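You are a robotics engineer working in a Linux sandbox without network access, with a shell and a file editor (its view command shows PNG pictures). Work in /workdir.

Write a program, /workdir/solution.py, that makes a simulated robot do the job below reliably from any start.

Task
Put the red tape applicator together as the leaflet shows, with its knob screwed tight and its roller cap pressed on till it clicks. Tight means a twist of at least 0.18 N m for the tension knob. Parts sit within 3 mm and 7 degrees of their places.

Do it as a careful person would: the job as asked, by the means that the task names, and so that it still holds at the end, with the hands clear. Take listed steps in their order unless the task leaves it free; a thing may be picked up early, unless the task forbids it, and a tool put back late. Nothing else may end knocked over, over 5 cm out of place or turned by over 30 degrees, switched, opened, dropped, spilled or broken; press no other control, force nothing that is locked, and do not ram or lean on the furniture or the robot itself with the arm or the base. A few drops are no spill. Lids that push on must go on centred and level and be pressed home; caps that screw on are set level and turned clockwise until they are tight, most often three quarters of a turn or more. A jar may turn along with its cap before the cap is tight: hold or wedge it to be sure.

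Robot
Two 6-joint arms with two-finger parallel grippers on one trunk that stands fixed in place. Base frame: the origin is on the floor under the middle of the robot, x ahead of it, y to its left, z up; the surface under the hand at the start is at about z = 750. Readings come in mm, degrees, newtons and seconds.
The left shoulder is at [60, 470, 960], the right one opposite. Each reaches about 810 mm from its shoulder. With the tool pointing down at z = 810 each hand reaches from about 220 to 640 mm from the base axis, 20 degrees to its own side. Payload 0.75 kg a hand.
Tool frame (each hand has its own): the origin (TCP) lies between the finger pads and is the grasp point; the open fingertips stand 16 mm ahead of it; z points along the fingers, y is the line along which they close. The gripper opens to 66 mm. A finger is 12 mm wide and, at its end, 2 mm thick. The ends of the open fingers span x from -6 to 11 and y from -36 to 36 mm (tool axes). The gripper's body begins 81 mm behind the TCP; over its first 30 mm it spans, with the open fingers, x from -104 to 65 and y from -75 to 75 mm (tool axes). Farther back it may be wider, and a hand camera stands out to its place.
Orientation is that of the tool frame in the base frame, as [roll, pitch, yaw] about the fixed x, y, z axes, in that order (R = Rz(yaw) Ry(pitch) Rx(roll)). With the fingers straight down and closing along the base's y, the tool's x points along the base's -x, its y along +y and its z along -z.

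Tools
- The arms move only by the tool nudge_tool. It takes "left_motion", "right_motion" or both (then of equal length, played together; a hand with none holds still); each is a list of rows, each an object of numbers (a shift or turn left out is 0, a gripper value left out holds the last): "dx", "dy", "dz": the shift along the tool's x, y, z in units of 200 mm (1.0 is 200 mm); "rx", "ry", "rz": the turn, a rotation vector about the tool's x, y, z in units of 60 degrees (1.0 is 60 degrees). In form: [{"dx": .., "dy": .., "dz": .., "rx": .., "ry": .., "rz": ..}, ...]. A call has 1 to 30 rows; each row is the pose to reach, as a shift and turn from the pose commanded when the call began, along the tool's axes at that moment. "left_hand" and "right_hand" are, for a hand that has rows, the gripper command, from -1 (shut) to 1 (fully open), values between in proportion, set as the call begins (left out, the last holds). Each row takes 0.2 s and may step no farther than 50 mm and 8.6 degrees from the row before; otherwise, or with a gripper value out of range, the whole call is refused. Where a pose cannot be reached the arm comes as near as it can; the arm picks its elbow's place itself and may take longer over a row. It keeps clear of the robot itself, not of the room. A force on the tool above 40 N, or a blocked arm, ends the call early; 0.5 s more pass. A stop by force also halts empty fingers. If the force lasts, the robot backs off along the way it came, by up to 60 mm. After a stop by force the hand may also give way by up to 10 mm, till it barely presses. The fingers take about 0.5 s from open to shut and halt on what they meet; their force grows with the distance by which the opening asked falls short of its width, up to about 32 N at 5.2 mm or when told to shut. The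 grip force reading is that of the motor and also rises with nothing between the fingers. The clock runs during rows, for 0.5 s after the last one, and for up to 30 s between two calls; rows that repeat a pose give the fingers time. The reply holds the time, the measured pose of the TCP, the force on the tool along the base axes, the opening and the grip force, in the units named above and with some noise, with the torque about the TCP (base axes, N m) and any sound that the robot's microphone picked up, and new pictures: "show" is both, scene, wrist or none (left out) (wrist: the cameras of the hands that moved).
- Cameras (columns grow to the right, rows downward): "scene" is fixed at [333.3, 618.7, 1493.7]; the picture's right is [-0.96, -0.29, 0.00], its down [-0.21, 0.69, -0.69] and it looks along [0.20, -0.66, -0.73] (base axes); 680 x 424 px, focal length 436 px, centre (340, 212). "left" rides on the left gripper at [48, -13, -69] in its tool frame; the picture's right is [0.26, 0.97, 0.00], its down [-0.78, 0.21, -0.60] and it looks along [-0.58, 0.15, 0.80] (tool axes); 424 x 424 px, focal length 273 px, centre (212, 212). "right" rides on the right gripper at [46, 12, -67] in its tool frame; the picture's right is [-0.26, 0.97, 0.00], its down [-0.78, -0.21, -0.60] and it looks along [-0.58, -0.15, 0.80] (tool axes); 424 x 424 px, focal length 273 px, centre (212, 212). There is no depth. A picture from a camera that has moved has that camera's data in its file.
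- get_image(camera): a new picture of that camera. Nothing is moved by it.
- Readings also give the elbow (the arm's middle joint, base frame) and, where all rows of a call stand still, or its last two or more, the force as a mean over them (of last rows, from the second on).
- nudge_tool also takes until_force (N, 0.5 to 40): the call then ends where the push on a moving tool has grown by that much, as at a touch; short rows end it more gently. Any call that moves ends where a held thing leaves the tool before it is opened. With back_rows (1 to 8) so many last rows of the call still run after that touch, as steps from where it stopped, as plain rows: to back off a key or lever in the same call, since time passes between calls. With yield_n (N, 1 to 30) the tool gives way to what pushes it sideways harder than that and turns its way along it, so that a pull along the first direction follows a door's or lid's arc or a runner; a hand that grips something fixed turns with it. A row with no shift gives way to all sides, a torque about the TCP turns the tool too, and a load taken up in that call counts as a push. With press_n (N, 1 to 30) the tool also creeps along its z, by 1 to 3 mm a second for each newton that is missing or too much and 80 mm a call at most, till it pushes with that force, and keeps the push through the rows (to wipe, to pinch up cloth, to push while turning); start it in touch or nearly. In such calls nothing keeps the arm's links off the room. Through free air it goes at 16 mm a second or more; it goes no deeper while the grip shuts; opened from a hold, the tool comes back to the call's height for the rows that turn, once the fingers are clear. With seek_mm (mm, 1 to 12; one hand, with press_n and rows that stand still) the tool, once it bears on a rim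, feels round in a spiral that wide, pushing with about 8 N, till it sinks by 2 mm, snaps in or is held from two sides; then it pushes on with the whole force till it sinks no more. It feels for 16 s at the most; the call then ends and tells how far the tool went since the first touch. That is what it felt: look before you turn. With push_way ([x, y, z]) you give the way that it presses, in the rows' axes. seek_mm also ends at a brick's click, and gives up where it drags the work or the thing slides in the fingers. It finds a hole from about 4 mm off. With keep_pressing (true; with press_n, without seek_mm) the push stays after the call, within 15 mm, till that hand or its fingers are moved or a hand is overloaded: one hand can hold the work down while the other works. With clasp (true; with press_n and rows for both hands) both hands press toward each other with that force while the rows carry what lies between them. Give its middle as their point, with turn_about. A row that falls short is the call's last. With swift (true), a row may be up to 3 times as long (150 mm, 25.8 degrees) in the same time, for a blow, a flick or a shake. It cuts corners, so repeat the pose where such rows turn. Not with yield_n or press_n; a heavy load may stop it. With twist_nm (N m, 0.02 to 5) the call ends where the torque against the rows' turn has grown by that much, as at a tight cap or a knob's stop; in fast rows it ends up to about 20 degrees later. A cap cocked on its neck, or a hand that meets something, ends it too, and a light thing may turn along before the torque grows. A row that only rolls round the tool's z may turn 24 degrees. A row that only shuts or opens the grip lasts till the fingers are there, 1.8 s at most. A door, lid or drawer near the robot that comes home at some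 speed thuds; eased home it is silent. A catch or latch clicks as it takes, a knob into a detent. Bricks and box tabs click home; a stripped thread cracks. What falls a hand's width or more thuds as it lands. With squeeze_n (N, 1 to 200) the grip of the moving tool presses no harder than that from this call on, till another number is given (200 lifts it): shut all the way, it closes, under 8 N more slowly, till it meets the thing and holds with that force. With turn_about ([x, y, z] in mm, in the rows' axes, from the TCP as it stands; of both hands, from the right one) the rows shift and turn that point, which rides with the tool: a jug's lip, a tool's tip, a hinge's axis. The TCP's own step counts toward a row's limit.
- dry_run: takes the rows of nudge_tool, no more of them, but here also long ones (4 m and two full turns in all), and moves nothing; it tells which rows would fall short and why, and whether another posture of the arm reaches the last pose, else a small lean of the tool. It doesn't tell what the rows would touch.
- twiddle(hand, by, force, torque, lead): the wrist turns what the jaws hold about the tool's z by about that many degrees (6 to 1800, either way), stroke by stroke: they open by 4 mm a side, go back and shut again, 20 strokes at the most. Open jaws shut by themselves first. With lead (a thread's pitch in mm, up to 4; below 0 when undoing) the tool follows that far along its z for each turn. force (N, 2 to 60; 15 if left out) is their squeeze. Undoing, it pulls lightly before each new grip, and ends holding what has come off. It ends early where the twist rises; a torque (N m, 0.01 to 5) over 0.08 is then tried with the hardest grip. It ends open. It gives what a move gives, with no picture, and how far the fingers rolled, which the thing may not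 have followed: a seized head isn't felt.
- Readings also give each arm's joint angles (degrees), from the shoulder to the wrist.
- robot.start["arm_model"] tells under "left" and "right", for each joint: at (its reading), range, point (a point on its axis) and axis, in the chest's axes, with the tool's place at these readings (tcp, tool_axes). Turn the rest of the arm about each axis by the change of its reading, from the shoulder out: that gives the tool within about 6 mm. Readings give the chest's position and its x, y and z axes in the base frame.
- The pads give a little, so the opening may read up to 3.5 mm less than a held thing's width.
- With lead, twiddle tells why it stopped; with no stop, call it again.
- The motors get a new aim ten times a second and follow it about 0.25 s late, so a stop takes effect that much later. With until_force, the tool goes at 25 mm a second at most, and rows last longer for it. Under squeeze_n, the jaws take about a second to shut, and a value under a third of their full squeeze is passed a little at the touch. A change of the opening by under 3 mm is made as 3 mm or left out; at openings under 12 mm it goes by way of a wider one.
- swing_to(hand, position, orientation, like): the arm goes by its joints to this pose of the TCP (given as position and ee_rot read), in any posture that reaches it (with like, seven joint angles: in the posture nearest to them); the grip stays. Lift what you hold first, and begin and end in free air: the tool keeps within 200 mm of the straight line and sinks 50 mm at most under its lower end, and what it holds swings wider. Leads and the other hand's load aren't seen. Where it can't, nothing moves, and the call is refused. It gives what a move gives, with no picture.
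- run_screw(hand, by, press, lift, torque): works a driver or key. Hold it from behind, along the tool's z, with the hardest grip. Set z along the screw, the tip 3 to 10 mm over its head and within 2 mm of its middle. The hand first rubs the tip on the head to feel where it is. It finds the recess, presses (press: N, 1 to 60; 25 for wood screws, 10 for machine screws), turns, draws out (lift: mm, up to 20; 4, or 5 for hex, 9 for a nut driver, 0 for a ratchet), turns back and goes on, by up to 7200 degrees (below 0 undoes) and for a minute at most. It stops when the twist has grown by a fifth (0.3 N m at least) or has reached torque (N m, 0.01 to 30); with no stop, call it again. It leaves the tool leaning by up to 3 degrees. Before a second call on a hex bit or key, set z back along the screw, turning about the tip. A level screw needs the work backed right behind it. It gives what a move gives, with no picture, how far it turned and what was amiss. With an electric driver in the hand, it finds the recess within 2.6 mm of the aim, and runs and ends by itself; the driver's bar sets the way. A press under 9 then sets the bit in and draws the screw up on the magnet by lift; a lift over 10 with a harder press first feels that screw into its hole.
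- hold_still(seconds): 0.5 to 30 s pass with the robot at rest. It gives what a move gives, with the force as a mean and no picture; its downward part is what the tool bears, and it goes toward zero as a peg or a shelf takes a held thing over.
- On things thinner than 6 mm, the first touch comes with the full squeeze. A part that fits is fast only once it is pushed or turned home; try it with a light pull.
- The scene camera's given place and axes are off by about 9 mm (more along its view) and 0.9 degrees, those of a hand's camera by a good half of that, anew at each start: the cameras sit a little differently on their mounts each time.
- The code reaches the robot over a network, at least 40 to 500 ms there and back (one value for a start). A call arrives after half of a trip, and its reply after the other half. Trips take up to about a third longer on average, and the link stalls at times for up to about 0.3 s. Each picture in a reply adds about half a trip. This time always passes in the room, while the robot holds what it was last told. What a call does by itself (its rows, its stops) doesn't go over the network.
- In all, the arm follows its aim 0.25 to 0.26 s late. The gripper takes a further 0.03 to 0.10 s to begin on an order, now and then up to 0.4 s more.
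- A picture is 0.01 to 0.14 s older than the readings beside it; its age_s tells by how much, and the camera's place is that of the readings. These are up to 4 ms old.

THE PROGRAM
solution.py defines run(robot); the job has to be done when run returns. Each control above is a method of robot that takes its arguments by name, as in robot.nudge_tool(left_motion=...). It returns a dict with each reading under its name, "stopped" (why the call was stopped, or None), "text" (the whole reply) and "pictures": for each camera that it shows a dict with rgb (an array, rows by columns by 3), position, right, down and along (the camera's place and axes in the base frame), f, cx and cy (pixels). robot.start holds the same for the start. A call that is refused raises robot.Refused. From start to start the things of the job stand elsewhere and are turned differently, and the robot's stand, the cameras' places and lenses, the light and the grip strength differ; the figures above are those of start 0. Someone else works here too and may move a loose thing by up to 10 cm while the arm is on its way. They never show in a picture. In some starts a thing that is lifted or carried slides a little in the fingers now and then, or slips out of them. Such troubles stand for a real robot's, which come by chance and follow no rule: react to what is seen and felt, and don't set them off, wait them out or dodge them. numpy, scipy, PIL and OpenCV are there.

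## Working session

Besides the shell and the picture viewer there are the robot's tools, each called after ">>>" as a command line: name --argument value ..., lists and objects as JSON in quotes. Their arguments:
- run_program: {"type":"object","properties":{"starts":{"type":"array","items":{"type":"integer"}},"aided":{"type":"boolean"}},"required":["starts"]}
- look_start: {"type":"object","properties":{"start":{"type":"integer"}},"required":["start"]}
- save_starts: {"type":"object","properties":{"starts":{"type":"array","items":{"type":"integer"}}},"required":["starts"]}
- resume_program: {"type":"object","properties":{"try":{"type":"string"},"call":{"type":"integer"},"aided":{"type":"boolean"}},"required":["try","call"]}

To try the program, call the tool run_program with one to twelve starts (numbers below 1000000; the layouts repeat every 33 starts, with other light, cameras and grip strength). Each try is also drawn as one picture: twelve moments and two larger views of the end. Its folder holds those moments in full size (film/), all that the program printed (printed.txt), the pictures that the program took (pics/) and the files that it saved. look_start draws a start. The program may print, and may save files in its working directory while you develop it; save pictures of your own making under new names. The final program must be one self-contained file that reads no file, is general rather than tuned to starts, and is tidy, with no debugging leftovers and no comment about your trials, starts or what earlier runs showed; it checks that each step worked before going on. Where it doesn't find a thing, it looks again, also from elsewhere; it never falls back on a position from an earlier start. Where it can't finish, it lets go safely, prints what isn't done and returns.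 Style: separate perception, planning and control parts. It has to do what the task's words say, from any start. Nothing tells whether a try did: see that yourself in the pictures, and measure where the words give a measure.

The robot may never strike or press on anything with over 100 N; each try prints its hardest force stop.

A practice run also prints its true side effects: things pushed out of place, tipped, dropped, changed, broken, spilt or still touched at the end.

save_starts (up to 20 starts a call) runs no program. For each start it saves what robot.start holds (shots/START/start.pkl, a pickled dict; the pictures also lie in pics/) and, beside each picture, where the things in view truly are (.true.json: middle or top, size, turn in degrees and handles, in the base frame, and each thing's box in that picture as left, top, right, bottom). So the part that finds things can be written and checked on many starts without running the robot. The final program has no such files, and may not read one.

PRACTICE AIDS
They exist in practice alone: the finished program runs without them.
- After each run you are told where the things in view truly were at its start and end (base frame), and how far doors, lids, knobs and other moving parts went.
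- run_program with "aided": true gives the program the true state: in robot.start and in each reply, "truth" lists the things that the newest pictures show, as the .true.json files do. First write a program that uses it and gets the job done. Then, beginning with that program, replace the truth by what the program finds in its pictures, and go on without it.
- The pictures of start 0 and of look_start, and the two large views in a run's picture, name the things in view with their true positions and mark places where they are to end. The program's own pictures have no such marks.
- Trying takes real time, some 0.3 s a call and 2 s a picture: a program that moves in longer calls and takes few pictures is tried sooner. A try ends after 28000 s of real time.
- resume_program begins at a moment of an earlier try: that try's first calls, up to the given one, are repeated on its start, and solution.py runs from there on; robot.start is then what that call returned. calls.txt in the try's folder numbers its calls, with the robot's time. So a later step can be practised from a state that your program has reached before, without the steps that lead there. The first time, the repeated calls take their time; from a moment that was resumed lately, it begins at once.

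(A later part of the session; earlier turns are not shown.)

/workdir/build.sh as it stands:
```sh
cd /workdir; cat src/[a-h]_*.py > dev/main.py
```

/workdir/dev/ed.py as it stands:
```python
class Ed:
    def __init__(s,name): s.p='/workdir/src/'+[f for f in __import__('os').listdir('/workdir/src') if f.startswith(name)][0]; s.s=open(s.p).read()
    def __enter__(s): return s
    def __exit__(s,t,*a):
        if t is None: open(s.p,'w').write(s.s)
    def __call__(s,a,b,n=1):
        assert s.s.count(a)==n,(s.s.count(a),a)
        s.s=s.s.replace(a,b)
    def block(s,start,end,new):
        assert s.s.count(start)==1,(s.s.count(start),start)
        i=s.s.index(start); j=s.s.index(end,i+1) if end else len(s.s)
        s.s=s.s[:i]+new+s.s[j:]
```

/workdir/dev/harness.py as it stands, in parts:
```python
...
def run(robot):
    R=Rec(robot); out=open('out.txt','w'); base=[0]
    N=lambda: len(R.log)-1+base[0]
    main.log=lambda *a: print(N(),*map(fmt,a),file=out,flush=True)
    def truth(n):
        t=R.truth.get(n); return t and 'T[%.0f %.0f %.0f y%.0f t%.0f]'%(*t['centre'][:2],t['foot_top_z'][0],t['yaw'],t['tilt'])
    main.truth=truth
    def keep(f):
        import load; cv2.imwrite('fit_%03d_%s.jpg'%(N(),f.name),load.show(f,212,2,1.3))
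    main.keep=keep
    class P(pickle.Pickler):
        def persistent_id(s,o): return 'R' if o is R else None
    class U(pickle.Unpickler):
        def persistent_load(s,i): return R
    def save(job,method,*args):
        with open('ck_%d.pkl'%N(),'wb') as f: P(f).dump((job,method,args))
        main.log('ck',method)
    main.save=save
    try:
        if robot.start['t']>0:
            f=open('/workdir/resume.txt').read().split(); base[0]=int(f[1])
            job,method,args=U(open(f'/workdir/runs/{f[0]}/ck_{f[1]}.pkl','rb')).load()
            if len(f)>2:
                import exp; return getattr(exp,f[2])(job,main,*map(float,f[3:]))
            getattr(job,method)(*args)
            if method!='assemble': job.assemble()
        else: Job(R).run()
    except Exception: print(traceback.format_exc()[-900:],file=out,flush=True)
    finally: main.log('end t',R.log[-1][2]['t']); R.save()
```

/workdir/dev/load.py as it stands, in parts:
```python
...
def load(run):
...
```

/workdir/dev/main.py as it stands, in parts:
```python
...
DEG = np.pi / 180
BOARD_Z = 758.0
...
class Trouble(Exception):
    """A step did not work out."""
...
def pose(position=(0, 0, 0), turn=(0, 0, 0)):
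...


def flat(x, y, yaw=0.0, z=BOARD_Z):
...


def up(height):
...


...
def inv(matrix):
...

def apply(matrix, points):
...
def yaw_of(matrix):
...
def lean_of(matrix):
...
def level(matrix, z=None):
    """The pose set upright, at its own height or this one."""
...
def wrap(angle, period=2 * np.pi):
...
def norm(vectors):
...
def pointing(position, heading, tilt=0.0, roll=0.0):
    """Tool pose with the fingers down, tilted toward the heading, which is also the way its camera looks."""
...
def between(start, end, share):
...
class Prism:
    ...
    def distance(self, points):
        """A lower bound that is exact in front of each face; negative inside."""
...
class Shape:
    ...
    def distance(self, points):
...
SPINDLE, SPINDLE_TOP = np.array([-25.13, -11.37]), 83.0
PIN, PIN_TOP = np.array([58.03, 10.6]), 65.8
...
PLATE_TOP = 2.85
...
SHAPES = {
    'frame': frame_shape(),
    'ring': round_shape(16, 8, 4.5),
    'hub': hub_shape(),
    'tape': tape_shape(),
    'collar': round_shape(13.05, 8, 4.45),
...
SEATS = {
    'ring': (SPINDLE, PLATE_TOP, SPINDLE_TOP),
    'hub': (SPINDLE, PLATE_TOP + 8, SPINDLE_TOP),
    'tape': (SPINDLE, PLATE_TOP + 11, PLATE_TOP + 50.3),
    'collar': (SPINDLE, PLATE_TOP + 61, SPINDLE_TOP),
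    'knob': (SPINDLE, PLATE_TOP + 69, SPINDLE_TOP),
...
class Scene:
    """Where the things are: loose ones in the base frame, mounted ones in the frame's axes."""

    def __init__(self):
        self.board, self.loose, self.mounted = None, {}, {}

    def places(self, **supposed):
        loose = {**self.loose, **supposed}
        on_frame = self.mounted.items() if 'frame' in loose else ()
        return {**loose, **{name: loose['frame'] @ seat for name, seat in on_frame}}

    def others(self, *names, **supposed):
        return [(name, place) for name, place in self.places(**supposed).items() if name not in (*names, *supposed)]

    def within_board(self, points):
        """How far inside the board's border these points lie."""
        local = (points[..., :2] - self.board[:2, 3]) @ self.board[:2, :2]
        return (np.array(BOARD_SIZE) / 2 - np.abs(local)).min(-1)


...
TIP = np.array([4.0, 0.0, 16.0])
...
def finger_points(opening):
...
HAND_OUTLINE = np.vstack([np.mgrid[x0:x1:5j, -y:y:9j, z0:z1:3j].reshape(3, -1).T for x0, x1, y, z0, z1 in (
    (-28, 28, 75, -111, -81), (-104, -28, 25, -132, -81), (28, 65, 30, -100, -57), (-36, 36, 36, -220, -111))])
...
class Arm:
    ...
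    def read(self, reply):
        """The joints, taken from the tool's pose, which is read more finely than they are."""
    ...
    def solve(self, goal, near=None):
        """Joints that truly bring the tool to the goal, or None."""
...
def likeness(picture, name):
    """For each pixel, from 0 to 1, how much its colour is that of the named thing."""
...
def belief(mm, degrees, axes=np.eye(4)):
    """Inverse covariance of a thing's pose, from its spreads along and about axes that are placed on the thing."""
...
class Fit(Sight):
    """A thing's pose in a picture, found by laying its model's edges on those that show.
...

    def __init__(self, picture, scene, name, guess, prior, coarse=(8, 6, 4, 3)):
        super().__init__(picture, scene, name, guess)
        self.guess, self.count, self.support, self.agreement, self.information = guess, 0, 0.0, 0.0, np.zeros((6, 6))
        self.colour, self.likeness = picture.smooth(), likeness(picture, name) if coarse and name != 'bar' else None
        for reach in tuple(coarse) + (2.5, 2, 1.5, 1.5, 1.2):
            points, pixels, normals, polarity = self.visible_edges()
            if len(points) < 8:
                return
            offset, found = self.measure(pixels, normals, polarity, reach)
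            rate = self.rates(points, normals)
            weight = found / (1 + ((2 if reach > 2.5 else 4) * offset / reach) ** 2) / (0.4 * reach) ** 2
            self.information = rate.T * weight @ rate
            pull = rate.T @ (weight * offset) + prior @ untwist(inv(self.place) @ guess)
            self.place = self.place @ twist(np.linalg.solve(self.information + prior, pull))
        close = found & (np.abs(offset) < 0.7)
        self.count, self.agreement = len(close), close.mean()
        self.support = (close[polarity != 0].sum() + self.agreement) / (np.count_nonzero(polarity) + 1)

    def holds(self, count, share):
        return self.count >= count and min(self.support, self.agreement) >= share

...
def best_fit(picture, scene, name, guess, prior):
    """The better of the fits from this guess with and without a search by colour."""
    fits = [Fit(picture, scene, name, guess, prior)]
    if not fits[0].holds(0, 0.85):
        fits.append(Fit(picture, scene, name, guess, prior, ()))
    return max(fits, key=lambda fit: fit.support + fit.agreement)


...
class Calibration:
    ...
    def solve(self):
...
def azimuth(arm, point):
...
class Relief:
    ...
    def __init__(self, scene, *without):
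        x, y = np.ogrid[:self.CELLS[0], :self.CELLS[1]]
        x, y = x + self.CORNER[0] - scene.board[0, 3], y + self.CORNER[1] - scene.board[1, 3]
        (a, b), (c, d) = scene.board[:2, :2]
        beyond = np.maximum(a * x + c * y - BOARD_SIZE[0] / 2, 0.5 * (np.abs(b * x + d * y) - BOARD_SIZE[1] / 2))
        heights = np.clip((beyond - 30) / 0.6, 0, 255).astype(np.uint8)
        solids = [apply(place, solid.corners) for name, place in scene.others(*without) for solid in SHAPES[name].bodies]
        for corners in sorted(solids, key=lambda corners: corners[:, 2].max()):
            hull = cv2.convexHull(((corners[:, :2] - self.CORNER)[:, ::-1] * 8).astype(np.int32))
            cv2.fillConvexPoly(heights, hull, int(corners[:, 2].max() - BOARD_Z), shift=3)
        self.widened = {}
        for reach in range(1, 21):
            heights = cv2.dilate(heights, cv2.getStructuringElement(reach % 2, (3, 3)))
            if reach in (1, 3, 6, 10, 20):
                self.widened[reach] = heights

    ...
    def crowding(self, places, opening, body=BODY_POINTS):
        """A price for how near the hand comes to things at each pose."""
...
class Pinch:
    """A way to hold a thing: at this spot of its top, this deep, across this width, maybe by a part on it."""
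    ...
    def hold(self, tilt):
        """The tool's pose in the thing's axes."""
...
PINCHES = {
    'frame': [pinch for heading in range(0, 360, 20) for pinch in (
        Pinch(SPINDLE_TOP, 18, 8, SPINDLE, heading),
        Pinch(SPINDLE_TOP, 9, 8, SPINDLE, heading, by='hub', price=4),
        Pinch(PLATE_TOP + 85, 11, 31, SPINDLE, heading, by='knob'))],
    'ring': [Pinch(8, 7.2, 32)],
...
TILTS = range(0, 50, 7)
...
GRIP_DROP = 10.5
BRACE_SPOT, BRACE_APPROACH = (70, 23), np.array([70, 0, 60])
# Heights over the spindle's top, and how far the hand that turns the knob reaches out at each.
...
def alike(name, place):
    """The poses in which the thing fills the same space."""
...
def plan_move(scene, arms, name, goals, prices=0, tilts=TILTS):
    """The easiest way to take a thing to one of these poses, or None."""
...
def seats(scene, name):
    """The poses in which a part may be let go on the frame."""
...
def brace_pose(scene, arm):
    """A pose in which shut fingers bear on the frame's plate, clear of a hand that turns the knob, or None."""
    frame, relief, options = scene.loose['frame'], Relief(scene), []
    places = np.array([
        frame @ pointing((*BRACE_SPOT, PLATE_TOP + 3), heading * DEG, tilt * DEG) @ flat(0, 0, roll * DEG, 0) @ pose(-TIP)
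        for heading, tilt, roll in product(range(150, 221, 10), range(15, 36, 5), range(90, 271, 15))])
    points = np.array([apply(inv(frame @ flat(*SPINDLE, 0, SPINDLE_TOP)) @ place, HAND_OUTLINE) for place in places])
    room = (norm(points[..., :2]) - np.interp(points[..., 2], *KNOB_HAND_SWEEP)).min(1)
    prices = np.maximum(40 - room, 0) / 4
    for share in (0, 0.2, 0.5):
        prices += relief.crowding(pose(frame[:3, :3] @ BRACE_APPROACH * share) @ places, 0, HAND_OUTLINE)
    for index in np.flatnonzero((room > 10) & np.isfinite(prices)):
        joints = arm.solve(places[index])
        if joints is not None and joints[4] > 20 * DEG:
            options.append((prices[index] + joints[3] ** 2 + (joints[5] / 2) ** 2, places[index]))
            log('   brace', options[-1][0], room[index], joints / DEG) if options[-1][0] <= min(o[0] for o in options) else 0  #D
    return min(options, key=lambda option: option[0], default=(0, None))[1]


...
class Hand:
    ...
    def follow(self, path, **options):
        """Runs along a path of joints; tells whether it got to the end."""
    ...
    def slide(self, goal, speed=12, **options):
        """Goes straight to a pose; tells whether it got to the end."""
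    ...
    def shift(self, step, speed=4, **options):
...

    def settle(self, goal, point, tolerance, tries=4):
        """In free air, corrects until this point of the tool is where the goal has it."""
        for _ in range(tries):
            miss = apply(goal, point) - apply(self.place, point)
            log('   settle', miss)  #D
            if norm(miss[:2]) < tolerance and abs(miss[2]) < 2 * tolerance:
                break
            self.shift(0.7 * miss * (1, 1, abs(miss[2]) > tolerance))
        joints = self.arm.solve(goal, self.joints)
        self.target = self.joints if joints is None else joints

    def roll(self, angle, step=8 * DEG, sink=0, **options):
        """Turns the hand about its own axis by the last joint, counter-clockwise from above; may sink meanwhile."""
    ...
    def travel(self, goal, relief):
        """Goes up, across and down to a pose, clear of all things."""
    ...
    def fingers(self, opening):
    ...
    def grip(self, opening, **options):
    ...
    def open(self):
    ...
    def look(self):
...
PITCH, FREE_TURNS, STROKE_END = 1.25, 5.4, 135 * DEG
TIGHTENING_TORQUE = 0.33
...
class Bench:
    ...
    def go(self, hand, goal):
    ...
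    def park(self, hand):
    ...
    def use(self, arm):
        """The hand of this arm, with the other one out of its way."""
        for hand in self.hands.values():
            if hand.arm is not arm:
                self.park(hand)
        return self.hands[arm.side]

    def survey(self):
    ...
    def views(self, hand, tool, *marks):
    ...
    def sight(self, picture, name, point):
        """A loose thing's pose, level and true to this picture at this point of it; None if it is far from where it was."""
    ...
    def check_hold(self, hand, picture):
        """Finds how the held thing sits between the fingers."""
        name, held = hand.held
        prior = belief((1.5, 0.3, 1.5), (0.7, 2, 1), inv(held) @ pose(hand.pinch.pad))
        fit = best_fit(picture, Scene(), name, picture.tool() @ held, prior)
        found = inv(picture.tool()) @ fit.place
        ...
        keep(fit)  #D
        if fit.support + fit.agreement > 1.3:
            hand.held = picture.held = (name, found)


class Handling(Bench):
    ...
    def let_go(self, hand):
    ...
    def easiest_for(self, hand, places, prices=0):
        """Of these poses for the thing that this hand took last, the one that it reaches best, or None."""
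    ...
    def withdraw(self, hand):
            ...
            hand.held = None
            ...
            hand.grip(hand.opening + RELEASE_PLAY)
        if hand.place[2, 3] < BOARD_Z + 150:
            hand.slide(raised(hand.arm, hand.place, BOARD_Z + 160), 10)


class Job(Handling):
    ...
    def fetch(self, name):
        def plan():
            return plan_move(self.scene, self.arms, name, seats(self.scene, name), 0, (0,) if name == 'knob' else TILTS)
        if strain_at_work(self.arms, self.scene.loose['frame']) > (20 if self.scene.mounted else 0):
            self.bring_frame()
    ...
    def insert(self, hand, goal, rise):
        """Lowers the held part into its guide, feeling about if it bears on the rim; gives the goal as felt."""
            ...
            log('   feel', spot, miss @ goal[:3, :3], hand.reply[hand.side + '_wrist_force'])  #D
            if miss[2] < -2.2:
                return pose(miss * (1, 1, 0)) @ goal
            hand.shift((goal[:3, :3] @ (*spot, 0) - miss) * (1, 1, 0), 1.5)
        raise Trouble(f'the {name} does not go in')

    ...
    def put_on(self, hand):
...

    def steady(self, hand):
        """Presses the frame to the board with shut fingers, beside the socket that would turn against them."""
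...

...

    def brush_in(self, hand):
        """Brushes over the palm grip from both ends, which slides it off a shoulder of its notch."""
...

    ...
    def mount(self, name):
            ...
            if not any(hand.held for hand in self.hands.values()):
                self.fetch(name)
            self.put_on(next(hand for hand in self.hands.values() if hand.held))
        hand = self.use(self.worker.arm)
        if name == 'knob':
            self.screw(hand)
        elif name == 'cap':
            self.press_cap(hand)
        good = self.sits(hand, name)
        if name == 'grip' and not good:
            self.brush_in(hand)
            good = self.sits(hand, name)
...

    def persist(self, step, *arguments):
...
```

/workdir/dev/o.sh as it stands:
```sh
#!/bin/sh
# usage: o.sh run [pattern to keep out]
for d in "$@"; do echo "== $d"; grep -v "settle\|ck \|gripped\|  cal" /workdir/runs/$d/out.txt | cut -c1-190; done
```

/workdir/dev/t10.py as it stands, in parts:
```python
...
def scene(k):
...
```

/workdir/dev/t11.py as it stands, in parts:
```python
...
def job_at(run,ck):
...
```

```bash
cd /workdir && python3 - <<'E'
import sys; sys.path.insert(0,'dev')
from ed import Ed
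with Ed('b') as r:
    r('''"""Where the things are: loose ones in the base frame, mounted ones in the frame's axes."""''',
      '''"""Where the things are: loose ones in the base frame, mounted ones in the frame's axes.

    brace: the pose of the hand that holds the frame down, while it does.
    """''')
    r("self.board, self.loose, self.mounted = None, {}, {}","self.board, self.loose, self.mounted, self.brace = None, {}, {}, None")
with Ed('d') as r:
    r("def __init__(self, picture, scene, name, guess, prior, coarse=(8, 6, 4, 3)):","def __init__(self, picture, scene, name, guess, prior, coarse=(8, 6, 4, 3), by_colour=True):")
    r("likeness(picture, name) if coarse and name != 'bar' else None","likeness(picture, name) if by_colour and name != 'bar' else None")
    r("""        fits.append(Fit(picture, scene, name, guess, prior, ()))
    return max(fits, key=lambda fit: fit.support + fit.agreement)
""","""        fits += [Fit(picture, scene, name, guess, prior, coarse, False) for coarse in ((), (5, 4, 3))]
    return max(fits, key=Fit.quality)


def fit_knob(picture, guess):
    \"\"\"The fit of the knob on the spindle; it stands out poorly, so the tape round it is found first.\"\"\"
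    tape = flat(*guess[:2, 3], 0, BOARD_Z + SEATS['tape'][1])
    found = best_fit(picture, Scene(), 'tape', tape, belief((5, 5, 1.5), 0.5)).place
    guess = pose(apply(found, (0, 0, 48)) - apply(tape, (0, 0, 48))) @ guess
    prior = belief((1, 1, 2), (0.5, 0.5, 6))
    return max((Fit(picture, Scene(), 'knob', guess @ flat(0, 0, yaw * DEG, 0), prior, (5, 4, 3), False)
                for yaw in (0, 10, -10)), key=Fit.quality)
""")
    r("""    def holds(self, count, share):""","""    def quality(self):
        return self.support + self.agreement

    def holds(self, count, share):""")
with Ed('e') as r:
    r("BRACE_SPOT, BRACE_APPROACH = (70, 23), np.array([70, 0, 60])","BRACE_SPOT = (70, 23)")
    r("    prices = np.maximum(40 - room, 0) / 4\n    for share in (0, 0.2, 0.5):\n        prices += relief.crowding(pose(frame[:3, :3] @ BRACE_APPROACH * share) @ places, 0, HAND_OUTLINE)\n",
      "    prices = np.maximum(40 - room, 0) / 4 + relief.crowding(places, 0, HAND_OUTLINE)\n")
    r("""        self.widened = {}
""","""        if scene.brace is not None:
            x, y, z = (apply(scene.brace, HAND_OUTLINE) - (*self.CORNER, BOARD_Z)).astype(int).T
            np.maximum.at(heights, (x, y), z.clip(0, 255).astype(np.uint8))
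        self.widened = {}
""")
with Ed('f') as r:
    r("""        for _ in range(tries):
            miss = apply(goal, point) - apply(self.place, point)
            log('   settle', miss)  #D
""","""        for attempt in range(tries):
            miss = apply(goal, point) - apply(self.place, point)
            log('   settle', miss)  #D
            if norm(miss) > (7.5 if attempt else 15):
                raise Trouble('something holds the hand up')
""")
    r("""    def settle(self, goal, point, tolerance, tries=4):""","""    def strain(self):
        \"\"\"How far the hand is from where it is sent, which tells how hard it presses.\"\"\"
        return self.place[:3, 3] - self.arm.place(self.target)[:3, 3]

    def settle(self, goal, point, tolerance, tries=4):""")
with Ed('g') as r:
    r('''        """The hand of this arm, with the other one out of its way."""
        for hand in self.hands.values():
            if hand.arm is not arm:
                self.park(hand)
        return self.hands[arm.side]
''','''        """The hand of this arm, with the other one out of its way or holding the frame."""
        left, right = self.hands.values()
        if arm is right.arm:
            self.park(left)
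            self.scene.brace = None
        elif self.scene.brace is None:
            self.park(right)
        return self.hands[arm.side]
''')
    r("if fit.support + fit.agreement > 1.3:","if fit.quality() > 1.3:")
    r("""            return plan_move(self.scene, self.arms, name, seats(self.scene, name), 0, (0,) if name == 'knob' else TILTS)
""","""            arms, tilts = (self.arms[:1], [0]) if name == 'knob' else (self.arms, TILTS)
            return plan_move(self.scene, arms, name, seats(self.scene, name), 0, tilts)
""")
    r("""            if miss[2] < -2.2:
""","""            if miss[2] < -2.2:
                hand.shift(hand.strain() * (1, 1, 0))
""")
    r.block("    def steady(self, hand):","    def brush_in",'''    def steady(self):
        """Holds the frame down with the right hand's shut fingers, beside the socket, which would turn against them."""
        hand, spot = self.use(self.arms[1]), np.r_[PIN, PIN_TOP]
        hand.open()
        point = apply(self.scene.loose['frame'], spot)
        self.go(hand, self.views(hand, pointing(point, azimuth(hand.arm, point)), ('frame', spot))[0])
        if self.sight(hand.look(), 'frame', spot) is None:
            raise Trouble('the frame is not where it was')
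        place = brace_pose(self.scene, hand.arm)
        if place is None:
            raise Trouble('there is no room to hold the frame')
        hand.grip(0)
        self.go(hand, up(25) @ place)
        hand.settle(up(25) @ place, TIP, 1.5)
        hand.slide(up(-2) @ place, 5)
        for _ in range(5):
            if hand.strain()[2] < 6:
                hand.shift((0, 0, -3))
        log('  braced', apply(inv(self.scene.loose['frame']) @ hand.place, TIP), hand.strain(), hand.reply[hand.side + '_wrist_force'])  #D
        self.scene.brace = hand.place

    def screw(self, hand):
        """Runs the knob down in long strokes, then tightens it in short steps."""
        if hand.held is None:
            hand.open()
            self.go(hand, up(8) @ self.easiest_for(hand, seats(self.scene, 'knob')) @ hand.hold)
        for _ in range(14):
            if hand.held is None:
                self.grip_knob(hand)
            start = hand.joints[5]
            angle = min(hand.target[5] + STROKE_END, (FREE_TURNS - self.knob_turns) * 2 * np.pi)
            if angle > 10 * DEG and hand.roll(-angle, 12 * DEG, PITCH * angle / (2 * np.pi), twist_nm=0.15):
                self.knob_drags.append(hand.torque)
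                log('   turn', self.knob_turns, hand.joints[5] / DEG, hand.torque, (hand.place @ hand.held[1])[:3, 3], hand.reply[hand.side + '_wrist_force'])  #D
            elif self.tighten(hand, np.median(self.knob_drags or [0.2])):
                self.note_knob(hand)
                return self.let_go(hand)
            self.knob_turns += (start - hand.joints[5]) / (2 * np.pi)
            self.note_knob(hand)
            hand.held = None
        raise Trouble('the knob does not get tight')

    def note_knob(self, hand):
        yaw = yaw_of(inv(self.scene.loose['frame']) @ hand.place @ hand.held[1])
        self.scene.mounted['knob'] = flat(*SPINDLE, yaw, SEATS['knob'][1])

    def grip_knob(self, hand):
        """Opens the fingers round the knob, turns back and takes it where it is seen."""
        knob = up(max(0, 6 - self.knob_turns) * PITCH) @ self.scene.places()['knob']
        hand.open()
        hand.slide(pose((knob @ hand.hold - hand.place)[:3, 3]) @ hand.place, 5)
        hand.roll((STROKE_END - hand.joints[5]) // (30 * DEG) * 30 * DEG, 20 * DEG)
        knob = min(alike('knob', knob), key=lambda place: abs(wrap(yaw_of(place @ hand.hold) - yaw_of(hand.place))))
        fit = fit_knob(hand.look(), knob)
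        log('   knob', fit.place[:3, 3] - knob[:3, 3], wrap(yaw_of(fit.place) - yaw_of(knob)) / DEG, fit.support, fit.agreement, truth('knob'), truth('frame'))  #D
        if not fit.holds(30, 0.5):
            raise Trouble('the knob is not where it was')
        grasp = level(fit.place) @ hand.hold
        hand.slide(grasp, 5, **hand.fingers(42))
        hand.settle(grasp, (0, 0, 10), 0.8)
        hand.grip(0)
        hand.held = ('knob', inv(hand.hold))
        hand.shift((0, 0, -3))

    def tighten(self, hand, drag):
        """Turns on in short steps; tells whether the twist got high enough within the stroke."""
        twists = [0]
        while hand.target[5] > -STROKE_END - (25 * DEG if twists[-1] > 0.1 else 0):
            hand.roll((-3 if twists[-1] > 0.1 else -8) * DEG, 4 * DEG)
            twists.append(hand.torque - drag)
            log('   tight', hand.joints[5] / DEG, twists[-1], (hand.place @ hand.held[1])[:3, 3], hand.opening, hand.reply[hand.side + '_wrist_force'])  #D
            if np.mean(twists[-2:]) > TIGHTENING_TORQUE:
                return True
        return False

''')
    r("""                self.fetch(name)
            self.put_on(next(hand for hand in self.hands.values() if hand.held))
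        hand = self.use(self.worker.arm)
        if name == 'knob':
            self.screw(hand)
""","""                self.fetch(name)
        if name == 'knob':
            self.steady()
        if name not in self.scene.mounted:
            self.put_on(next(hand for hand in self.hands.values() if hand.held))
        hand = self.use(self.worker.arm)
        if name == 'knob':
            self.screw(hand)
            self.park(self.use(self.arms[1]))
""")
    r("""        if hand.place[2, 3] < BOARD_Z + 150:
""","""        if hand.side == 'right' and self.scene.brace is not None:
            self.use(hand.arm)
        if hand.place[2, 3] < BOARD_Z + 150:
""")
E
sh build.sh
python3 - <<'E'
s=open('/workdir/dev/harness.py').read()
s=s.replace("            if len(f)>2:","            for k,v in vars(Scene()).items(): vars(job.scene).setdefault(k,v)\n            if len(f)>2:")
open('/workdir/dev/harness.py','w').write(s); open('/workdir/solution.py','w').write(s)
E
cat > dev/exp.py <<'E'
def experiment(job,main,limit):
    main.TIGHTENING_TORQUE=limit; main.ATTEMPTS=1
    job.persist(job.mount,'knob')
E
echo "019_start5 227 experiment 0.45" > resume.txt
```

```text
(no output)
```

>>> resume_program --try "019_start5" --call 227 --aided true

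```text
start 5: the program ran to its end; ended at 901 s after 180 calls; force stops 0; side effects: hd frame is still touched; hd knob is still touched; picture: runs/022_start5/film.png
truly, at the start (base frame, mm): applicator frame middle [506.0, -49.0, 799.0], turned 92.0 degrees; brake ring middle [492.0, 246.0, 762.0], turned -42.0 degrees; tape hub middle [461.0, 129.0, 784.0], turned 61.0 degrees; parcel tape middle [309.0, 328.0, 782.0], turned -161.0 degrees; pressure collar middle [410.0, 37.0, 762.0], turned 165.0 degrees; press roller middle [297.0, -231.0, 785.0], turned 60.0 degrees; tear bar middle [463.0, -255.0, 792.0], turned -90.0 degrees; palm grip middle [340.0, -129.0, 779.0], turned -34.0 degrees; tension knob middle [265.0, 209.0, 766.0], turned 51.0 degrees; roller cap middle [410.0, -150.0, 765.0], turned -156.0 degrees; applicator board middle [405.0, -20.0, 754.0], turned -90.0 degrees; slotted holder middle [465.0, -255.0, 768.0], turned -90.0 degrees
truly, at the end (base frame, mm): applicator frame middle [313.0, 6.0, 799.0], turned -94.0 degrees; tape hub middle [304.0, 32.0, 795.0], turned 90.0 degrees; parcel tape middle [303.0, 33.0, 796.0], turned 179.0 degrees; pressure collar middle [303.0, 33.0, 826.0], turned 143.0 degrees; press roller middle [298.0, -231.0, 785.0], turned 60.0 degrees; tear bar middle [463.0, -255.0, 792.0], turned -90.0 degrees; palm grip middle [340.0, -129.0, 779.0], turned -34.0 degrees; tension knob middle [303.0, 33.0, 838.0], turned 34.0 degrees; roller cap middle [411.0, -150.0, 765.0], turned -156.0 degrees; applicator board middle [406.0, -20.0, 754.0], turned -90.0 degrees; slotted holder middle [466.0, -255.0, 768.0], turned -90.0 degrees; applicator leaflet middle [736.0, 122.0, 883.0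], turned -86.0 degrees
truly, parts that move: used tissue carton first short base flap turns from 90 (shut) to 0 (open) degrees: -8.8 at the start, -8.8 to -8.8 on the way, -8.8 at the end; flat cup carton first short base flap turns from 90 (shut) to 0 (open) degrees: 0.1 at the start, 0.1 to 0.1 on the way, 0.1 at the end; used tissue carton second long base flap turns from 90 (shut) to 0 (open) degrees: -0 at the start, -0 to -0 on the way, -0 at the end; flat cup carton second long base flap turns from 90 (shut) to 0 (open) degrees: 0 at the start, 0 to 0 on the way, 0 at the end; flat biscuit carton first short base flap turns from 90 (shut) to 0 (open) degrees: 0.1 at the start, 0.1 to 0.1 on the way, 0.1 at the end; used tissue carton first long base flap turns from 90 (shut) to 0 (open) degrees: -9.8 at the start, -9.8 to -9.8 on the way, -9.8 at the end; flat sock carton first long base flap turns from 90 (shut) to 0 (open) degrees: 0 at the start, 0 to 0 on the way, 0 at the end; flat biscuit carton first long base flap turns from 90 (shut) to 0 (open) degrees: 0 at the start, 0 to 0 on the way, 0 at the end
Setback: the knob is not between the fingers.
```

```bash
cd /workdir && sh dev/o.sh $(basename runs/022*)
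```

```text
== 022_start5
227 MOUNT knob
230   seen frame ([313.7 8.0 757.6] -93.16 396 0.87 0.84) T[309 2 758 y-94 t0]
230    brace 11.04 15.80 [52.5 31.8 107.4 23.7 23.1 103.5]
230    brace 9.51 18.92 [52.5 31.8 107.6 24.0 23.0 118.2]
230    brace 8.20 25.34 [46.0 35.9 101.5 40.6 39.4 116.5]
238   braced [65.2 23.8 5.8] [1.0 4.6 7.9] (-8.00 -9.00 13.20)
241   in hand [0.3 2.3 -1.1] [0.5 -0.1 0.8] 131 0.95 0.79 29.60
241   seen frame ([314.2 9.8 758.7] -92.19 125 0.87 0.90) T[310 4 758 y-93 t0]
247    feel [0.0 0.0] [-0.2 0.0 -4.2] (2.40 -0.40 7.30)
249    turn 0 -134.77 0.19 [303.9 35.8 836.4] (2.30 -3.50 3.50)
253    knob [-1.2 0.4 0.6] 0.51 0.88 0.81 T[299 31 837 y-90 t0] T[309 5 758 y-92 t0]
258    turn 0.41 -135.00 0.15 [304.1 36.1 836.5] (3.70 -7.80 9.50)
262    knob [-0.5 0.1 0.4] -0.93 0.85 0.75 T[299 31 836 y28 t0] T[310 5 758 y-92 t0]
268    turn 1.08 -134.78 0.10 [303.8 35.2 834.6] (1.70 -0.80 11.40)
272    knob [-0.9 -0.4 0.4] 6.40 0.81 0.77 T[299 31 835 y124 t0] T[310 5 758 y-91 t0]
278    turn 1.83 -134.62 0.15 [303.6 35.9 833.4] (-5.00 8.90 5.70)
282    knob [-1.1 -0.2 0.5] -1.69 0.92 0.86 T[299 31 834 y-153 t0] T[310 5 758 y-91 t0]
288    turn 2.59 -134.59 0.19 [302.9 35.4 832.6] (-3.90 5.20 7.80)
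292    knob [-1.0 -0.2 0.5] 0.58 0.87 0.84 T[299 30 833 y-30 t0] T[310 4 758 y-91 t0]
297    turn 3.25 -134.60 0.19 [304.4 35.1 833.1] (-2.30 6.10 8.60)
301    knob [-0.6 -0.5 0.4] 1.39 0.85 0.82 T[299 30 832 y91 t0] T[310 4 758 y-91 t0]
309    turn 3.92 -134.98 0.12 [304.6 35.4 832.6] (0.60 -4.40 7.30)
313    knob [-0.0 -0.7 0.5] -0.42 0.91 0.81 T[300 30 832 y-152 t0] T[311 4 758 y-91 t0]
319    turn 4.59 -134.75 0.09 [304.0 34.6 830.3] (-0.50 2.30 7.50)
323    knob [-0.8 -1.0 0.6] 5.47 0.87 0.83 T[299 30 831 y-56 t0] T[310 4 758 y-91 t0]
328    turn 5.34 89.71 0.11 [303.1 34.4 831.0] (-0.30 -0.30 8.80)
332    knob [-0.5 -1.0 0.6] -1.03 0.88 0.83 T[299 30 831 y-77 t0] T[310 4 758 y-91 t0]
340    tight 110.69 0.02 [302.6 34.6 829.9] 30.40 (-4.80 7.70 4.90)
341    tight 102.53 0.00 [302.6 34.6 829.9] 30.40 (-5.30 6.90 4.80)
342    tight 94.75 0.05 [302.6 34.6 829.8] 30.40 (-3.60 2.90 8.30)
343    tight 86.88 0.06 [302.7 34.6 829.8] 30.40 (-3.50 3.50 7.80)
344    tight 78.82 0.03 [302.7 34.6 829.7] 30.40 (-3.00 3.80 8.20)
345    tight 70.73 -0.01 [302.8 34.6 829.9] 30.40 (-1.60 0.50 7.50)
346    tight 62.56 0.00 [302.9 34.6 829.8] 30.40 (-2.30 4.00 6.60)
347    tight 54.61 -0.01 [302.8 34.7 829.8] 30.40 (-5.10 8.30 4.50)
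348    tight 46.73 0.02 [302.8 34.9 829.8] 30.40 (-5.60 8.60 4.60)
349    tight 38.93 0.05 [302.8 35.0 829.7] 30.40 (-1.30 -0.70 8.00)
350    tight 30.42 0.01 [302.8 34.8 829.5] 30.40 (-6.30 9.10 6.00)
351    tight 22.94 0.06 [303.0 34.8 829.5] 30.40 (-4.50 8.20 7.70)
352    tight 14.64 -0.01 [303.1 34.9 829.5] 30.40 (-5.10 8.90 4.40)
353    tight 6.64 0.02 [303.2 34.9 829.4] 30.40 (1.20 -4.20 10.40)
354    tight -1.21 0.00 [303.3 35.0 829.2] 30.40 (-4.00 6.10 7.60)
355    tight -9.50 0.02 [303.6 35.0 829.2] 30.40 (-0.20 0.00 8.40)
356    tight -17.21 0.02 [303.7 35.0 829.2] 30.40 (-1.50 2.50 3.30)
357    tight -25.00 0.02 [303.7 35.1 829.2] 30.40 (-5.10 8.00 5.00)
358    tight -33.21 0.02 [304.0 35.1 829.1] 30.40 (-2.30 4.40 5.80)
359    tight -41.38 0.05 [304.0 35.2 829.1] 30.40 (-3.50 3.40 5.00)
360    tight -49.48 0.04 [304.2 35.1 829.1] 30.40 (-4.80 7.40 4.80)
361    tight -57.46 0.04 [304.3 35.2 829.0] 30.40 (-4.60 8.50 4.00)
362    tight -65.50 0.01 [304.3 35.2 829.0] 30.40 (-3.00 3.30 5.30)
363    tight -73.33 0.05 [304.4 35.2 829.2] 30.40 (-5.10 9.00 4.40)
364    tight -81.59 0.02 [304.4 35.3 829.1] 30.40 (-2.00 3.70 4.60)
365    tight -89.24 0.02 [304.4 35.2 829.1] 30.40 (-3.00 3.60 5.60)
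366    tight -97.30 0.12 [304.5 35.2 829.0] 30.40 (-5.10 8.70 4.50)
367    tight -99.99 0.13 [304.5 35.1 829.0] 30.40 (-4.80 9.00 2.90)
368    tight -103.18 0.16 [304.6 35.2 829.0] 30.40 (-2.40 3.80 4.70)
369    tight -105.87 0.18 [304.6 35.2 829.0] 30.40 (-4.60 8.10 5.40)
370    tight -108.87 0.20 [304.7 35.2 829.0] 30.40 (-5.10 8.20 4.80)
371    tight -111.95 0.19 [304.7 35.1 829.0] 30.40 (-5.60 7.50 3.80)
372    tight -115.04 0.23 [304.9 35.2 829.0] 30.40 (-5.10 8.00 5.70)
373    tight -118.15 0.13 [304.9 35.0 828.8] 30.40 (1.60 -4.40 7.50)
374    tight -120.67 0.30 [305.3 35.0 828.7] 30.40 (1.00 -2.30 7.30)
375    tight -123.76 0.29 [305.8 35.0 828.7] 30.40 (0.10 -0.30 6.10)
376    tight -126.84 0.26 [306.5 34.6 828.7] 30.70 (2.80 -5.00 6.00)
377    tight -130.24 -0.02 [307.6 34.1 828.5] 30.40 (2.90 -4.90 4.50)
378    tight -138.10 0.15 [308.8 33.6 828.6] 29.60 (-1.80 2.60 1.40)
379    tight -140.77 0.28 [309.0 33.6 828.6] 29.30 (0.70 -1.60 2.30)
380    tight -143.97 0.25 [309.3 33.7 828.7] 29.30 (1.10 -1.80 0.80)
381    tight -146.53 0.29 [309.6 33.7 828.8] 29.30 (1.40 -1.40 1.30)
382    tight -150.04 0.03 [309.6 33.7 828.8] 28.70 (-2.00 3.60 0.20)
386    knob [-1.4 1.6 0.6] -2.39 0.85 0.77 T[298 32 830 y41 t0] T[309 6 758 y-92 t0]
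394    tight 110.02 0.04 [302.0 36.2 830.2] 30.20 (-0.30 -2.00 7.80)
395    tight 102.50 0.28 [302.1 36.4 829.7] 29.90 (-0.50 -1.00 6.60)
396    tight 99.52 0.37 [302.5 36.8 829.6] 29.60 (-1.10 1.30 5.30)
397    tight 96.78 0.40 [302.8 36.7 829.7] 29.90 (-3.10 3.00 5.70)
398    tight 93.75 0.41 [302.9 36.7 829.6] 29.90 (-0.30 -1.80 7.80)
399    tight 90.65 0.31 [302.9 36.6 829.6] 30.20 (-1.00 -1.80 6.30)
400    tight 87.74 0.32 [302.8 36.6 829.5] 30.20 (-1.30 -1.90 7.20)
401    tight 84.58 0.25 [302.2 36.3 829.4] 30.40 (-0.50 -1.40 7.90)
402    tight 81.06 0.05 [301.3 36.2 829.2] 30.20 (0.30 -5.70 8.20)
403    tight 72.92 0.13 [299.2 36.7 829.0] 29.30 (-4.20 3.70 8.70)
404    tight 69.90 0.13 [297.9 36.7 829.1] 29.00 (-6.50 7.00 6.90)
405    tight 67.26 0.32 [298.0 36.8 829.0] 28.70 (-2.80 -0.70 10.50)
406    tight 64.29 0.29 [298.5 37.0 829.0] 29.00 (-1.50 0.10 10.90)
407 SETBACK the knob is not between the fingers
  File "solution.py", line 34, in run
    import exp; return getattr(exp,f[2])(job,main,*map(float,f[3:]))
                       ~~~~~~~~~~~~~~~~~^^^^^^^^^^^^^^^^^^^^^^^^^^^^
  File "/workdir/dev/exp.py", line 3, in experiment
    job.persist(job.mount,'knob')
    ~~~~~~~~~~~^^^^^^^^^^^^^^^^^^
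  File "/workdir/dev/main.py", line 1807, in persist
    raise Trouble('too many setbacks')
main.Trouble: too many setbacks

407 end t 900.90
```

```bash
cd /workdir && python3 - <<'E'
import sys; sys.path.insert(0,'dev')
from ed import Ed
with Ed('e') as r:
    r("heading=0, on_axis=False, by=None","heading=0, by=None")
    r("np.array([0 if on_axis else TIP[0] - 0.04 * depth, 0,","np.array([TIP[0] - 0.04 * depth, 0,")
    r("Pinch(16, 11, 31, heading=15, on_axis=True)","Pinch(16, 11, 30, heading=15)")
    r("Pinch(PLATE_TOP + 85, 11, 31,","Pinch(PLATE_TOP + 85, 11, 30,")
with Ed('f') as r:
    r.block("    def roll(self","    def travel(",'''    def roll(self, angle, axis, step, sink=0, **options):
        """Turns the hand counter-clockwise about the upright through this point of the tool, in steps; may sink too."""
        start, path = self.arm.place(self.target), [self.target]
        centre, count = apply(start, axis), int(np.ceil(abs(angle) / step - 0.01))
        for share in np.linspace(0, 1, max(count, 1) + 1)[1:]:
            goal = pose(centre - (0, 0, sink * share), (0, 0, angle * share)) @ pose(-centre) @ start
            path.append(self.reach(goal, path[-1]))
        return self.follow(path[1:], **options)

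''')
    r("""        end, start = self.arm.solve(goal), self.joints
        if end is None:
            raise Trouble('a pose is out of reach')
""","""        end, start = self.reach(goal), self.joints
""")
    r("""            joints = self.arm.solve(between(start, goal, share), joints)
            if joints is None:
                raise Trouble('a pose is out of reach')
            path.append(joints)
        return self.follow(path + path[-1:], **options)""","""            path.append(self.reach(between(start, goal, share), path[-1]))
        return self.follow(path[1:] + path[-1:], **options)""")
    r("start, joints, path = self.arm.place(self.target), self.target, []","start, path = self.arm.place(self.target), [self.target]")
    r("""    def swing(self, goal, speed=30):""","""    def reach(self, goal, near=None):
        joints = self.arm.solve(goal, near)
        if joints is None:
            raise Trouble('a pose is out of reach')
        return joints

    def swing(self, goal, speed=30):""")
with Ed('g') as r:
    r.block("    def screw(self, hand):","    def note_knob",'''    def screw(self, hand):
        """Runs the knob down in long strokes, the last ones slowly, till the twist rises; then tightens it."""
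        if hand.held is None:
            hand.open()
            self.go(hand, up(8) @ self.easiest_for(hand, seats(self.scene, 'knob')) @ hand.hold)
        for _ in range(14):
            if hand.held is None:
                self.grip_knob(hand)
            start, angle = hand.joints[5], max(hand.target[5] + STROKE_END, 10 * DEG)
            step = (12 if self.knob_turns + angle / (2 * np.pi) < FREE_TURNS else 6) * DEG
            free = hand.roll(-angle, hand.held[1][:3, 3], step, PITCH * angle / (2 * np.pi), twist_nm=0.12)
            log('   turn', self.knob_turns, hand.joints[5] / DEG, hand.torque, (hand.place @ hand.held[1])[:3, 3], hand.opening, hand.reply[hand.side + '_wrist_force'])  #D
            self.knob_turns += (start - hand.joints[5]) / (2 * np.pi)
            if free:
                self.knob_drags.append(hand.torque)
            self.release_knob(hand)
            if not free:
                self.grip_knob(hand)
                tight = self.tighten(hand, np.median(self.knob_drags or [0.2]))
                self.release_knob(hand)
                if tight:
                    return self.let_go(hand)
        raise Trouble('the knob does not get tight')

''')
    r.block("    def note_knob","    def grip_knob",'''    def release_knob(self, hand):
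        yaw = yaw_of(inv(self.scene.loose['frame']) @ hand.place @ hand.held[1])
        self.scene.mounted['knob'], hand.held = flat(*SPINDLE, yaw, SEATS['knob'][1]), None
        hand.open()

''')
    r('''        """Opens the fingers round the knob, turns back and takes it where it is seen."""''','''        """Turns the open hand back and takes the knob where it is seen."""''')
    r("""        hand.open()
        hand.slide(pose((knob @ hand.hold - hand.place)[:3, 3]) @ hand.place, 5)
        hand.roll((STROKE_END - hand.joints[5]) // (30 * DEG) * 30 * DEG, 20 * DEG)
""","""        axis = inv(hand.hold)[:3, 3]
        hand.slide(pose(knob[:3, 3] - apply(hand.place, axis)) @ hand.place, 5)
        hand.roll((STROKE_END - hand.joints[5]) // (30 * DEG) * 30 * DEG, axis, 8 * DEG)
""")
    r.block("    def tighten(self","    def brush_in",'''    def tighten(self, hand, drag):
        """Turns on in short steps; tells whether the twist, less the wrist's own drag, gets high enough."""
        twists = [0]
        for _ in range(30):
            hand.roll(-3 * DEG, hand.held[1][:3, 3], 3 * DEG)
            twists.append(hand.torque - drag)
            log('   tight', hand.joints[5] / DEG, twists[-1], (hand.place @ hand.held[1])[:3, 3], hand.opening, hand.reply[hand.side + '_wrist_force'])  #D
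            if np.mean(twists[-2:]) > TIGHTENING_TORQUE:
                return True
        return False

''')
E
sh build.sh; echo "019_start5 227 experiment 0.55" > resume.txt
```

```text
(no output)
```

>>> resume_program --try "019_start5" --call 227 --aided true

```text
start 5: the program ran to its end; ended at 641 s after 33 calls; force stops 0; side effects: hd frame is still touched; hd knob is still touched; hd grip is still touched; picture: runs/023_start5/film.png
truly, at the start (base frame, mm): applicator frame middle [506.0, -49.0, 799.0], turned 92.0 degrees; brake ring middle [492.0, 246.0, 762.0], turned -42.0 degrees; tape hub middle [461.0, 129.0, 784.0], turned 61.0 degrees; parcel tape middle [309.0, 328.0, 782.0], turned -161.0 degrees; pressure collar middle [410.0, 37.0, 762.0], turned 165.0 degrees; press roller middle [297.0, -231.0, 785.0], turned 60.0 degrees; tear bar middle [463.0, -255.0, 792.0], turned -90.0 degrees; palm grip middle [340.0, -129.0, 779.0], turned -34.0 degrees; tension knob middle [265.0, 209.0, 766.0], turned 51.0 degrees; roller cap middle [410.0, -150.0, 765.0], turned -156.0 degrees; applicator board middle [405.0, -20.0, 754.0], turned -90.0 degrees; slotted holder middle [465.0, -255.0, 768.0], turned -90.0 degrees
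truly, at the end (base frame, mm): applicator frame middle [313.0, 1.0, 799.0], turned -93.0 degrees; tape hub middle [302.0, 27.0, 795.0], turned 93.0 degrees; parcel tape middle [301.0, 26.0, 796.0], turned -179.0 degrees; pressure collar middle [302.0, 28.0, 826.0], turned 146.0 degrees; press roller middle [297.0, -231.0, 785.0], turned 60.0 degrees; tear bar middle [463.0, -255.0, 792.0], turned -90.0 degrees; palm grip middle [340.0, -130.0, 779.0], turned -34.0 degrees; tension knob middle [303.0, 27.0, 845.0], turned -90.0 degrees; roller cap middle [410.0, -150.0, 765.0], turned -156.0 degrees; applicator board middle [405.0, -20.0, 754.0], turned -90.0 degrees; slotted holder middle [465.0, -255.0, 768.0], turned -90.0 degrees; applicator leaflet middle [736.0, 122.0, 883.0], turned -86.0 degrees
Setback: row 13 steps farther than a row can; nothing moved.
```

```bash
cd /workdir && sh dev/o.sh $(basename runs/023*) | head -70
```

```text
== 023_start5
227 MOUNT knob
230   seen frame ([313.9 7.9 757.8] -93.20 395 0.87 0.83) T[309 2 758 y-94 t0]
230    brace 11.04 15.80 [52.5 31.8 107.4 23.6 23.1 103.5]
230    brace 9.51 18.92 [52.5 31.8 107.6 23.9 23.0 118.3]
230    brace 8.20 25.34 [46.0 35.9 101.5 40.6 39.4 116.5]
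236   braced [69.3 25.8 8.4] [2.7 0.5 7.5] (-6.60 -7.60 12.30)
239   in hand [0.1 0.1 -0.4] [0.1 -0.1 -0.3] 130 0.98 0.88 29.60
239   seen frame ([314.1 8.9 758.6] -92.48 133 0.95 0.93) T[310 3 758 y-93 t0]
246    feel [0.0 0.0] [1.1 0.7 -1.2] (-2.30 3.30 8.60)
247    feel [0.0 0.0] [1.2 0.4 -3.9] (7.50 -13.20 -1.70)
249    turn 0 -134.89 0.08 [307.2 32.7 837.1] 29.60 (0.60 -3.00 3.30)
254    knob [3.0 -2.4 0.4] -0.55 0.91 0.81 T[303 27 837 y-90 t0] T[313 1 758 y-93 t0]
259 SETBACK row 13 steps farther than a row can; nothing moved
  File "solution.py", line 34, in run
    import exp; return getattr(exp,f[2])(job,main,*map(float,f[3:]))
                       ~~~~~~~~~~~~~~~~~^^^^^^^^^^^^^^^^^^^^^^^^^^^^
  File "/workdir/dev/exp.py", line 3, in experiment
    job.persist(job.mount,'knob')
    ~~~~~~~~~~~^^^^^^^^^^^^^^^^^^
  File "/workdir/dev/main.py", line 1814, in persist
    raise Trouble('too many setbacks')
main.Trouble: too many setbacks

259 end t 641.00
```

```bash
cd /workdir/dev && cat > t15.py <<'E'
from t11 import *
job=job_at('019_start5',227); L=pickle.load(open('/workdir/runs/023_start5/log.pkl','rb')); arm=job.arms[1]
print(job.scene.loose['grip'][:3,3],yaw_of(job.scene.loose['grip'])/DEG)
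for i in (7,8,9,len(L)-1):
    r=L[i][2]; pl=arm.place(arm.read(r)); g=flat(340+4,-130+5,-34*DEG)
    for nm,P in (('fing',finger_points(0)),('body',HAND_OUTLINE)):
        d=SHAPES['grip'].distance(apply(inv(g)@pl,P)); print(i,nm,d.min().round(1),P[d.argmin()],lean_of(pl)/DEG)
E
OMP_NUM_THREADS=1 python3 t15.py; python3 - <<'E'
import cv2,numpy as np,glob
f=sorted(glob.glob('/workdir/runs/023_start5/film/*'))[-1]; c=cv2.imread(f); F=cv2.imread('/workdir/runs/023_start5/film.png'); print(F.shape)
cv2.imwrite('/workdir/v/a.png',(255*(F[-500:]/255.)**0.7).astype(np.uint8))
E
```

```text
[ 346.75 -124.2   758.  ] 146.65293601562024
7 fing 13.2 [-12.44  -3.16 -16.  ] 30.087072971356417
7 body 36.1 [-66.  25. -81.] 30.087072971356417
8 fing 2.7 [-18.94  -4.96 -34.  ] 30.194661909135913
8 body 22.6 [-47.  25. -81.] 30.194661909135913
9 fing 3.3 [-18.94  -4.96 -34.  ] 30.271667760816566
9 body 22.2 [-47.  25. -81.] 30.271667760816566
32 fing 3.2 [-18.94 -23.57 -34.  ] 30.469824585472832
32 body 19.3 [-47.  25. -81.] 30.469824585472832
(1000, 1280, 3)
```

View /workdir/v/a.png

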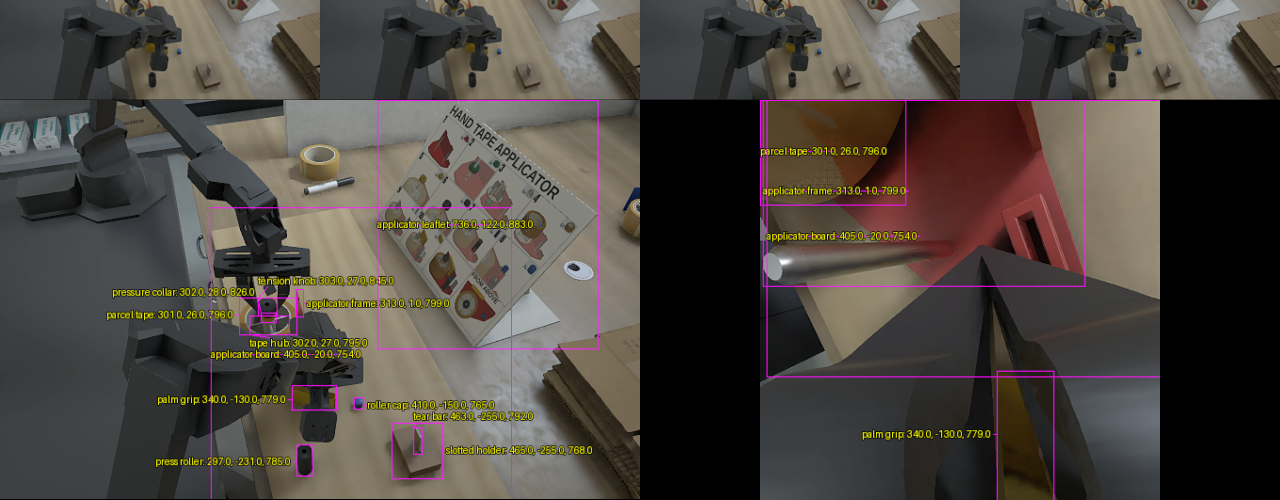

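```bash
cd /workdir && python3 - <<'E'
import sys; sys.path.insert(0,'dev')
from ed import Ed
with Ed('f') as r:
    r.block("    def roll(self","    def travel(",'''    def roll(self, angle):
        """Turns the last joint alone, counter-clockwise from above."""
        shares = np.linspace(0, 1, int(abs(angle) / (20 * DEG)) + 2)[1:]
        self.follow([self.target + np.r_[np.zeros(5), angle * share] for share in shares])

    def turn(self, angle, lead=0, **options):
        """Turns the held thing clockwise about its upright, sinking by the lead for each turn; tells if it got there."""
        start, path = self.arm.place(self.target), [self.target]
        centre = apply(start, self.held[1][:3, 3])
        for turned in np.linspace(0, angle, int(angle / (8.01 * DEG)) + 2)[1:]:
            goal = pose(centre - (0, 0, lead * turned / (2 * np.pi)), (0, 0, -turned)) @ pose(-centre) @ start
            path.append(self.reach(goal, path[-1]))
        return self.follow(path[1:], **options)

''')
with Ed('g') as r:
    r("PITCH, FREE_TURNS, STROKE_END = 1.25, 5.4, 135 * DEG","PITCH, STROKE = 1.25, 240 * DEG")
    r("""            start, angle = hand.joints[5], max(hand.target[5] + STROKE_END, 10 * DEG)
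            step = (12 if self.knob_turns + angle / (2 * np.pi) < FREE_TURNS else 6) * DEG
            free = hand.roll(-angle, hand.held[1][:3, 3], step, PITCH * angle / (2 * np.pi), twist_nm=0.12)
""","""            start = hand.joints[5]
            free = hand.turn(np.clip(start + 135 * DEG, 10 * DEG, STROKE), PITCH, twist_nm=0.12)
""")
    r("long strokes, the last ones slowly, till","long strokes till")
    r("for _ in range(14):","for _ in range(16):")
    r("""        axis = inv(hand.hold)[:3, 3]
        hand.slide(pose(knob[:3, 3] - apply(hand.place, axis)) @ hand.place, 5)
        hand.roll((STROKE_END - hand.joints[5]) // (30 * DEG) * 30 * DEG, axis, 8 * DEG)
        knob = min(alike('knob', knob), key=lambda place: abs(wrap(yaw_of(place @ hand.hold) - yaw_of(hand.place))))
""","""        hand.roll(STROKE / 2 - hand.joints[5])
        knob = min(alike('knob', knob), key=lambda place: abs(wrap(yaw_of(place @ hand.hold) - yaw_of(hand.place))))
        hand.slide(knob @ hand.hold, 5)
""")
    r("hand.roll(-3 * DEG, hand.held[1][:3, 3], 3 * DEG)","hand.turn(3 * DEG)")
E
sh build.sh; cat > dev/exp.py <<'E'
def experiment(job,main,limit):
    main.TIGHTENING_TORQUE=limit; main.ATTEMPTS=1
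    h=job.hands['left']; h.pinch=main.PINCHES['knob'][0]; h.hold=h.pinch.hold(0)
    job.persist(job.mount,'knob')
E
```

```text
(no output)
```

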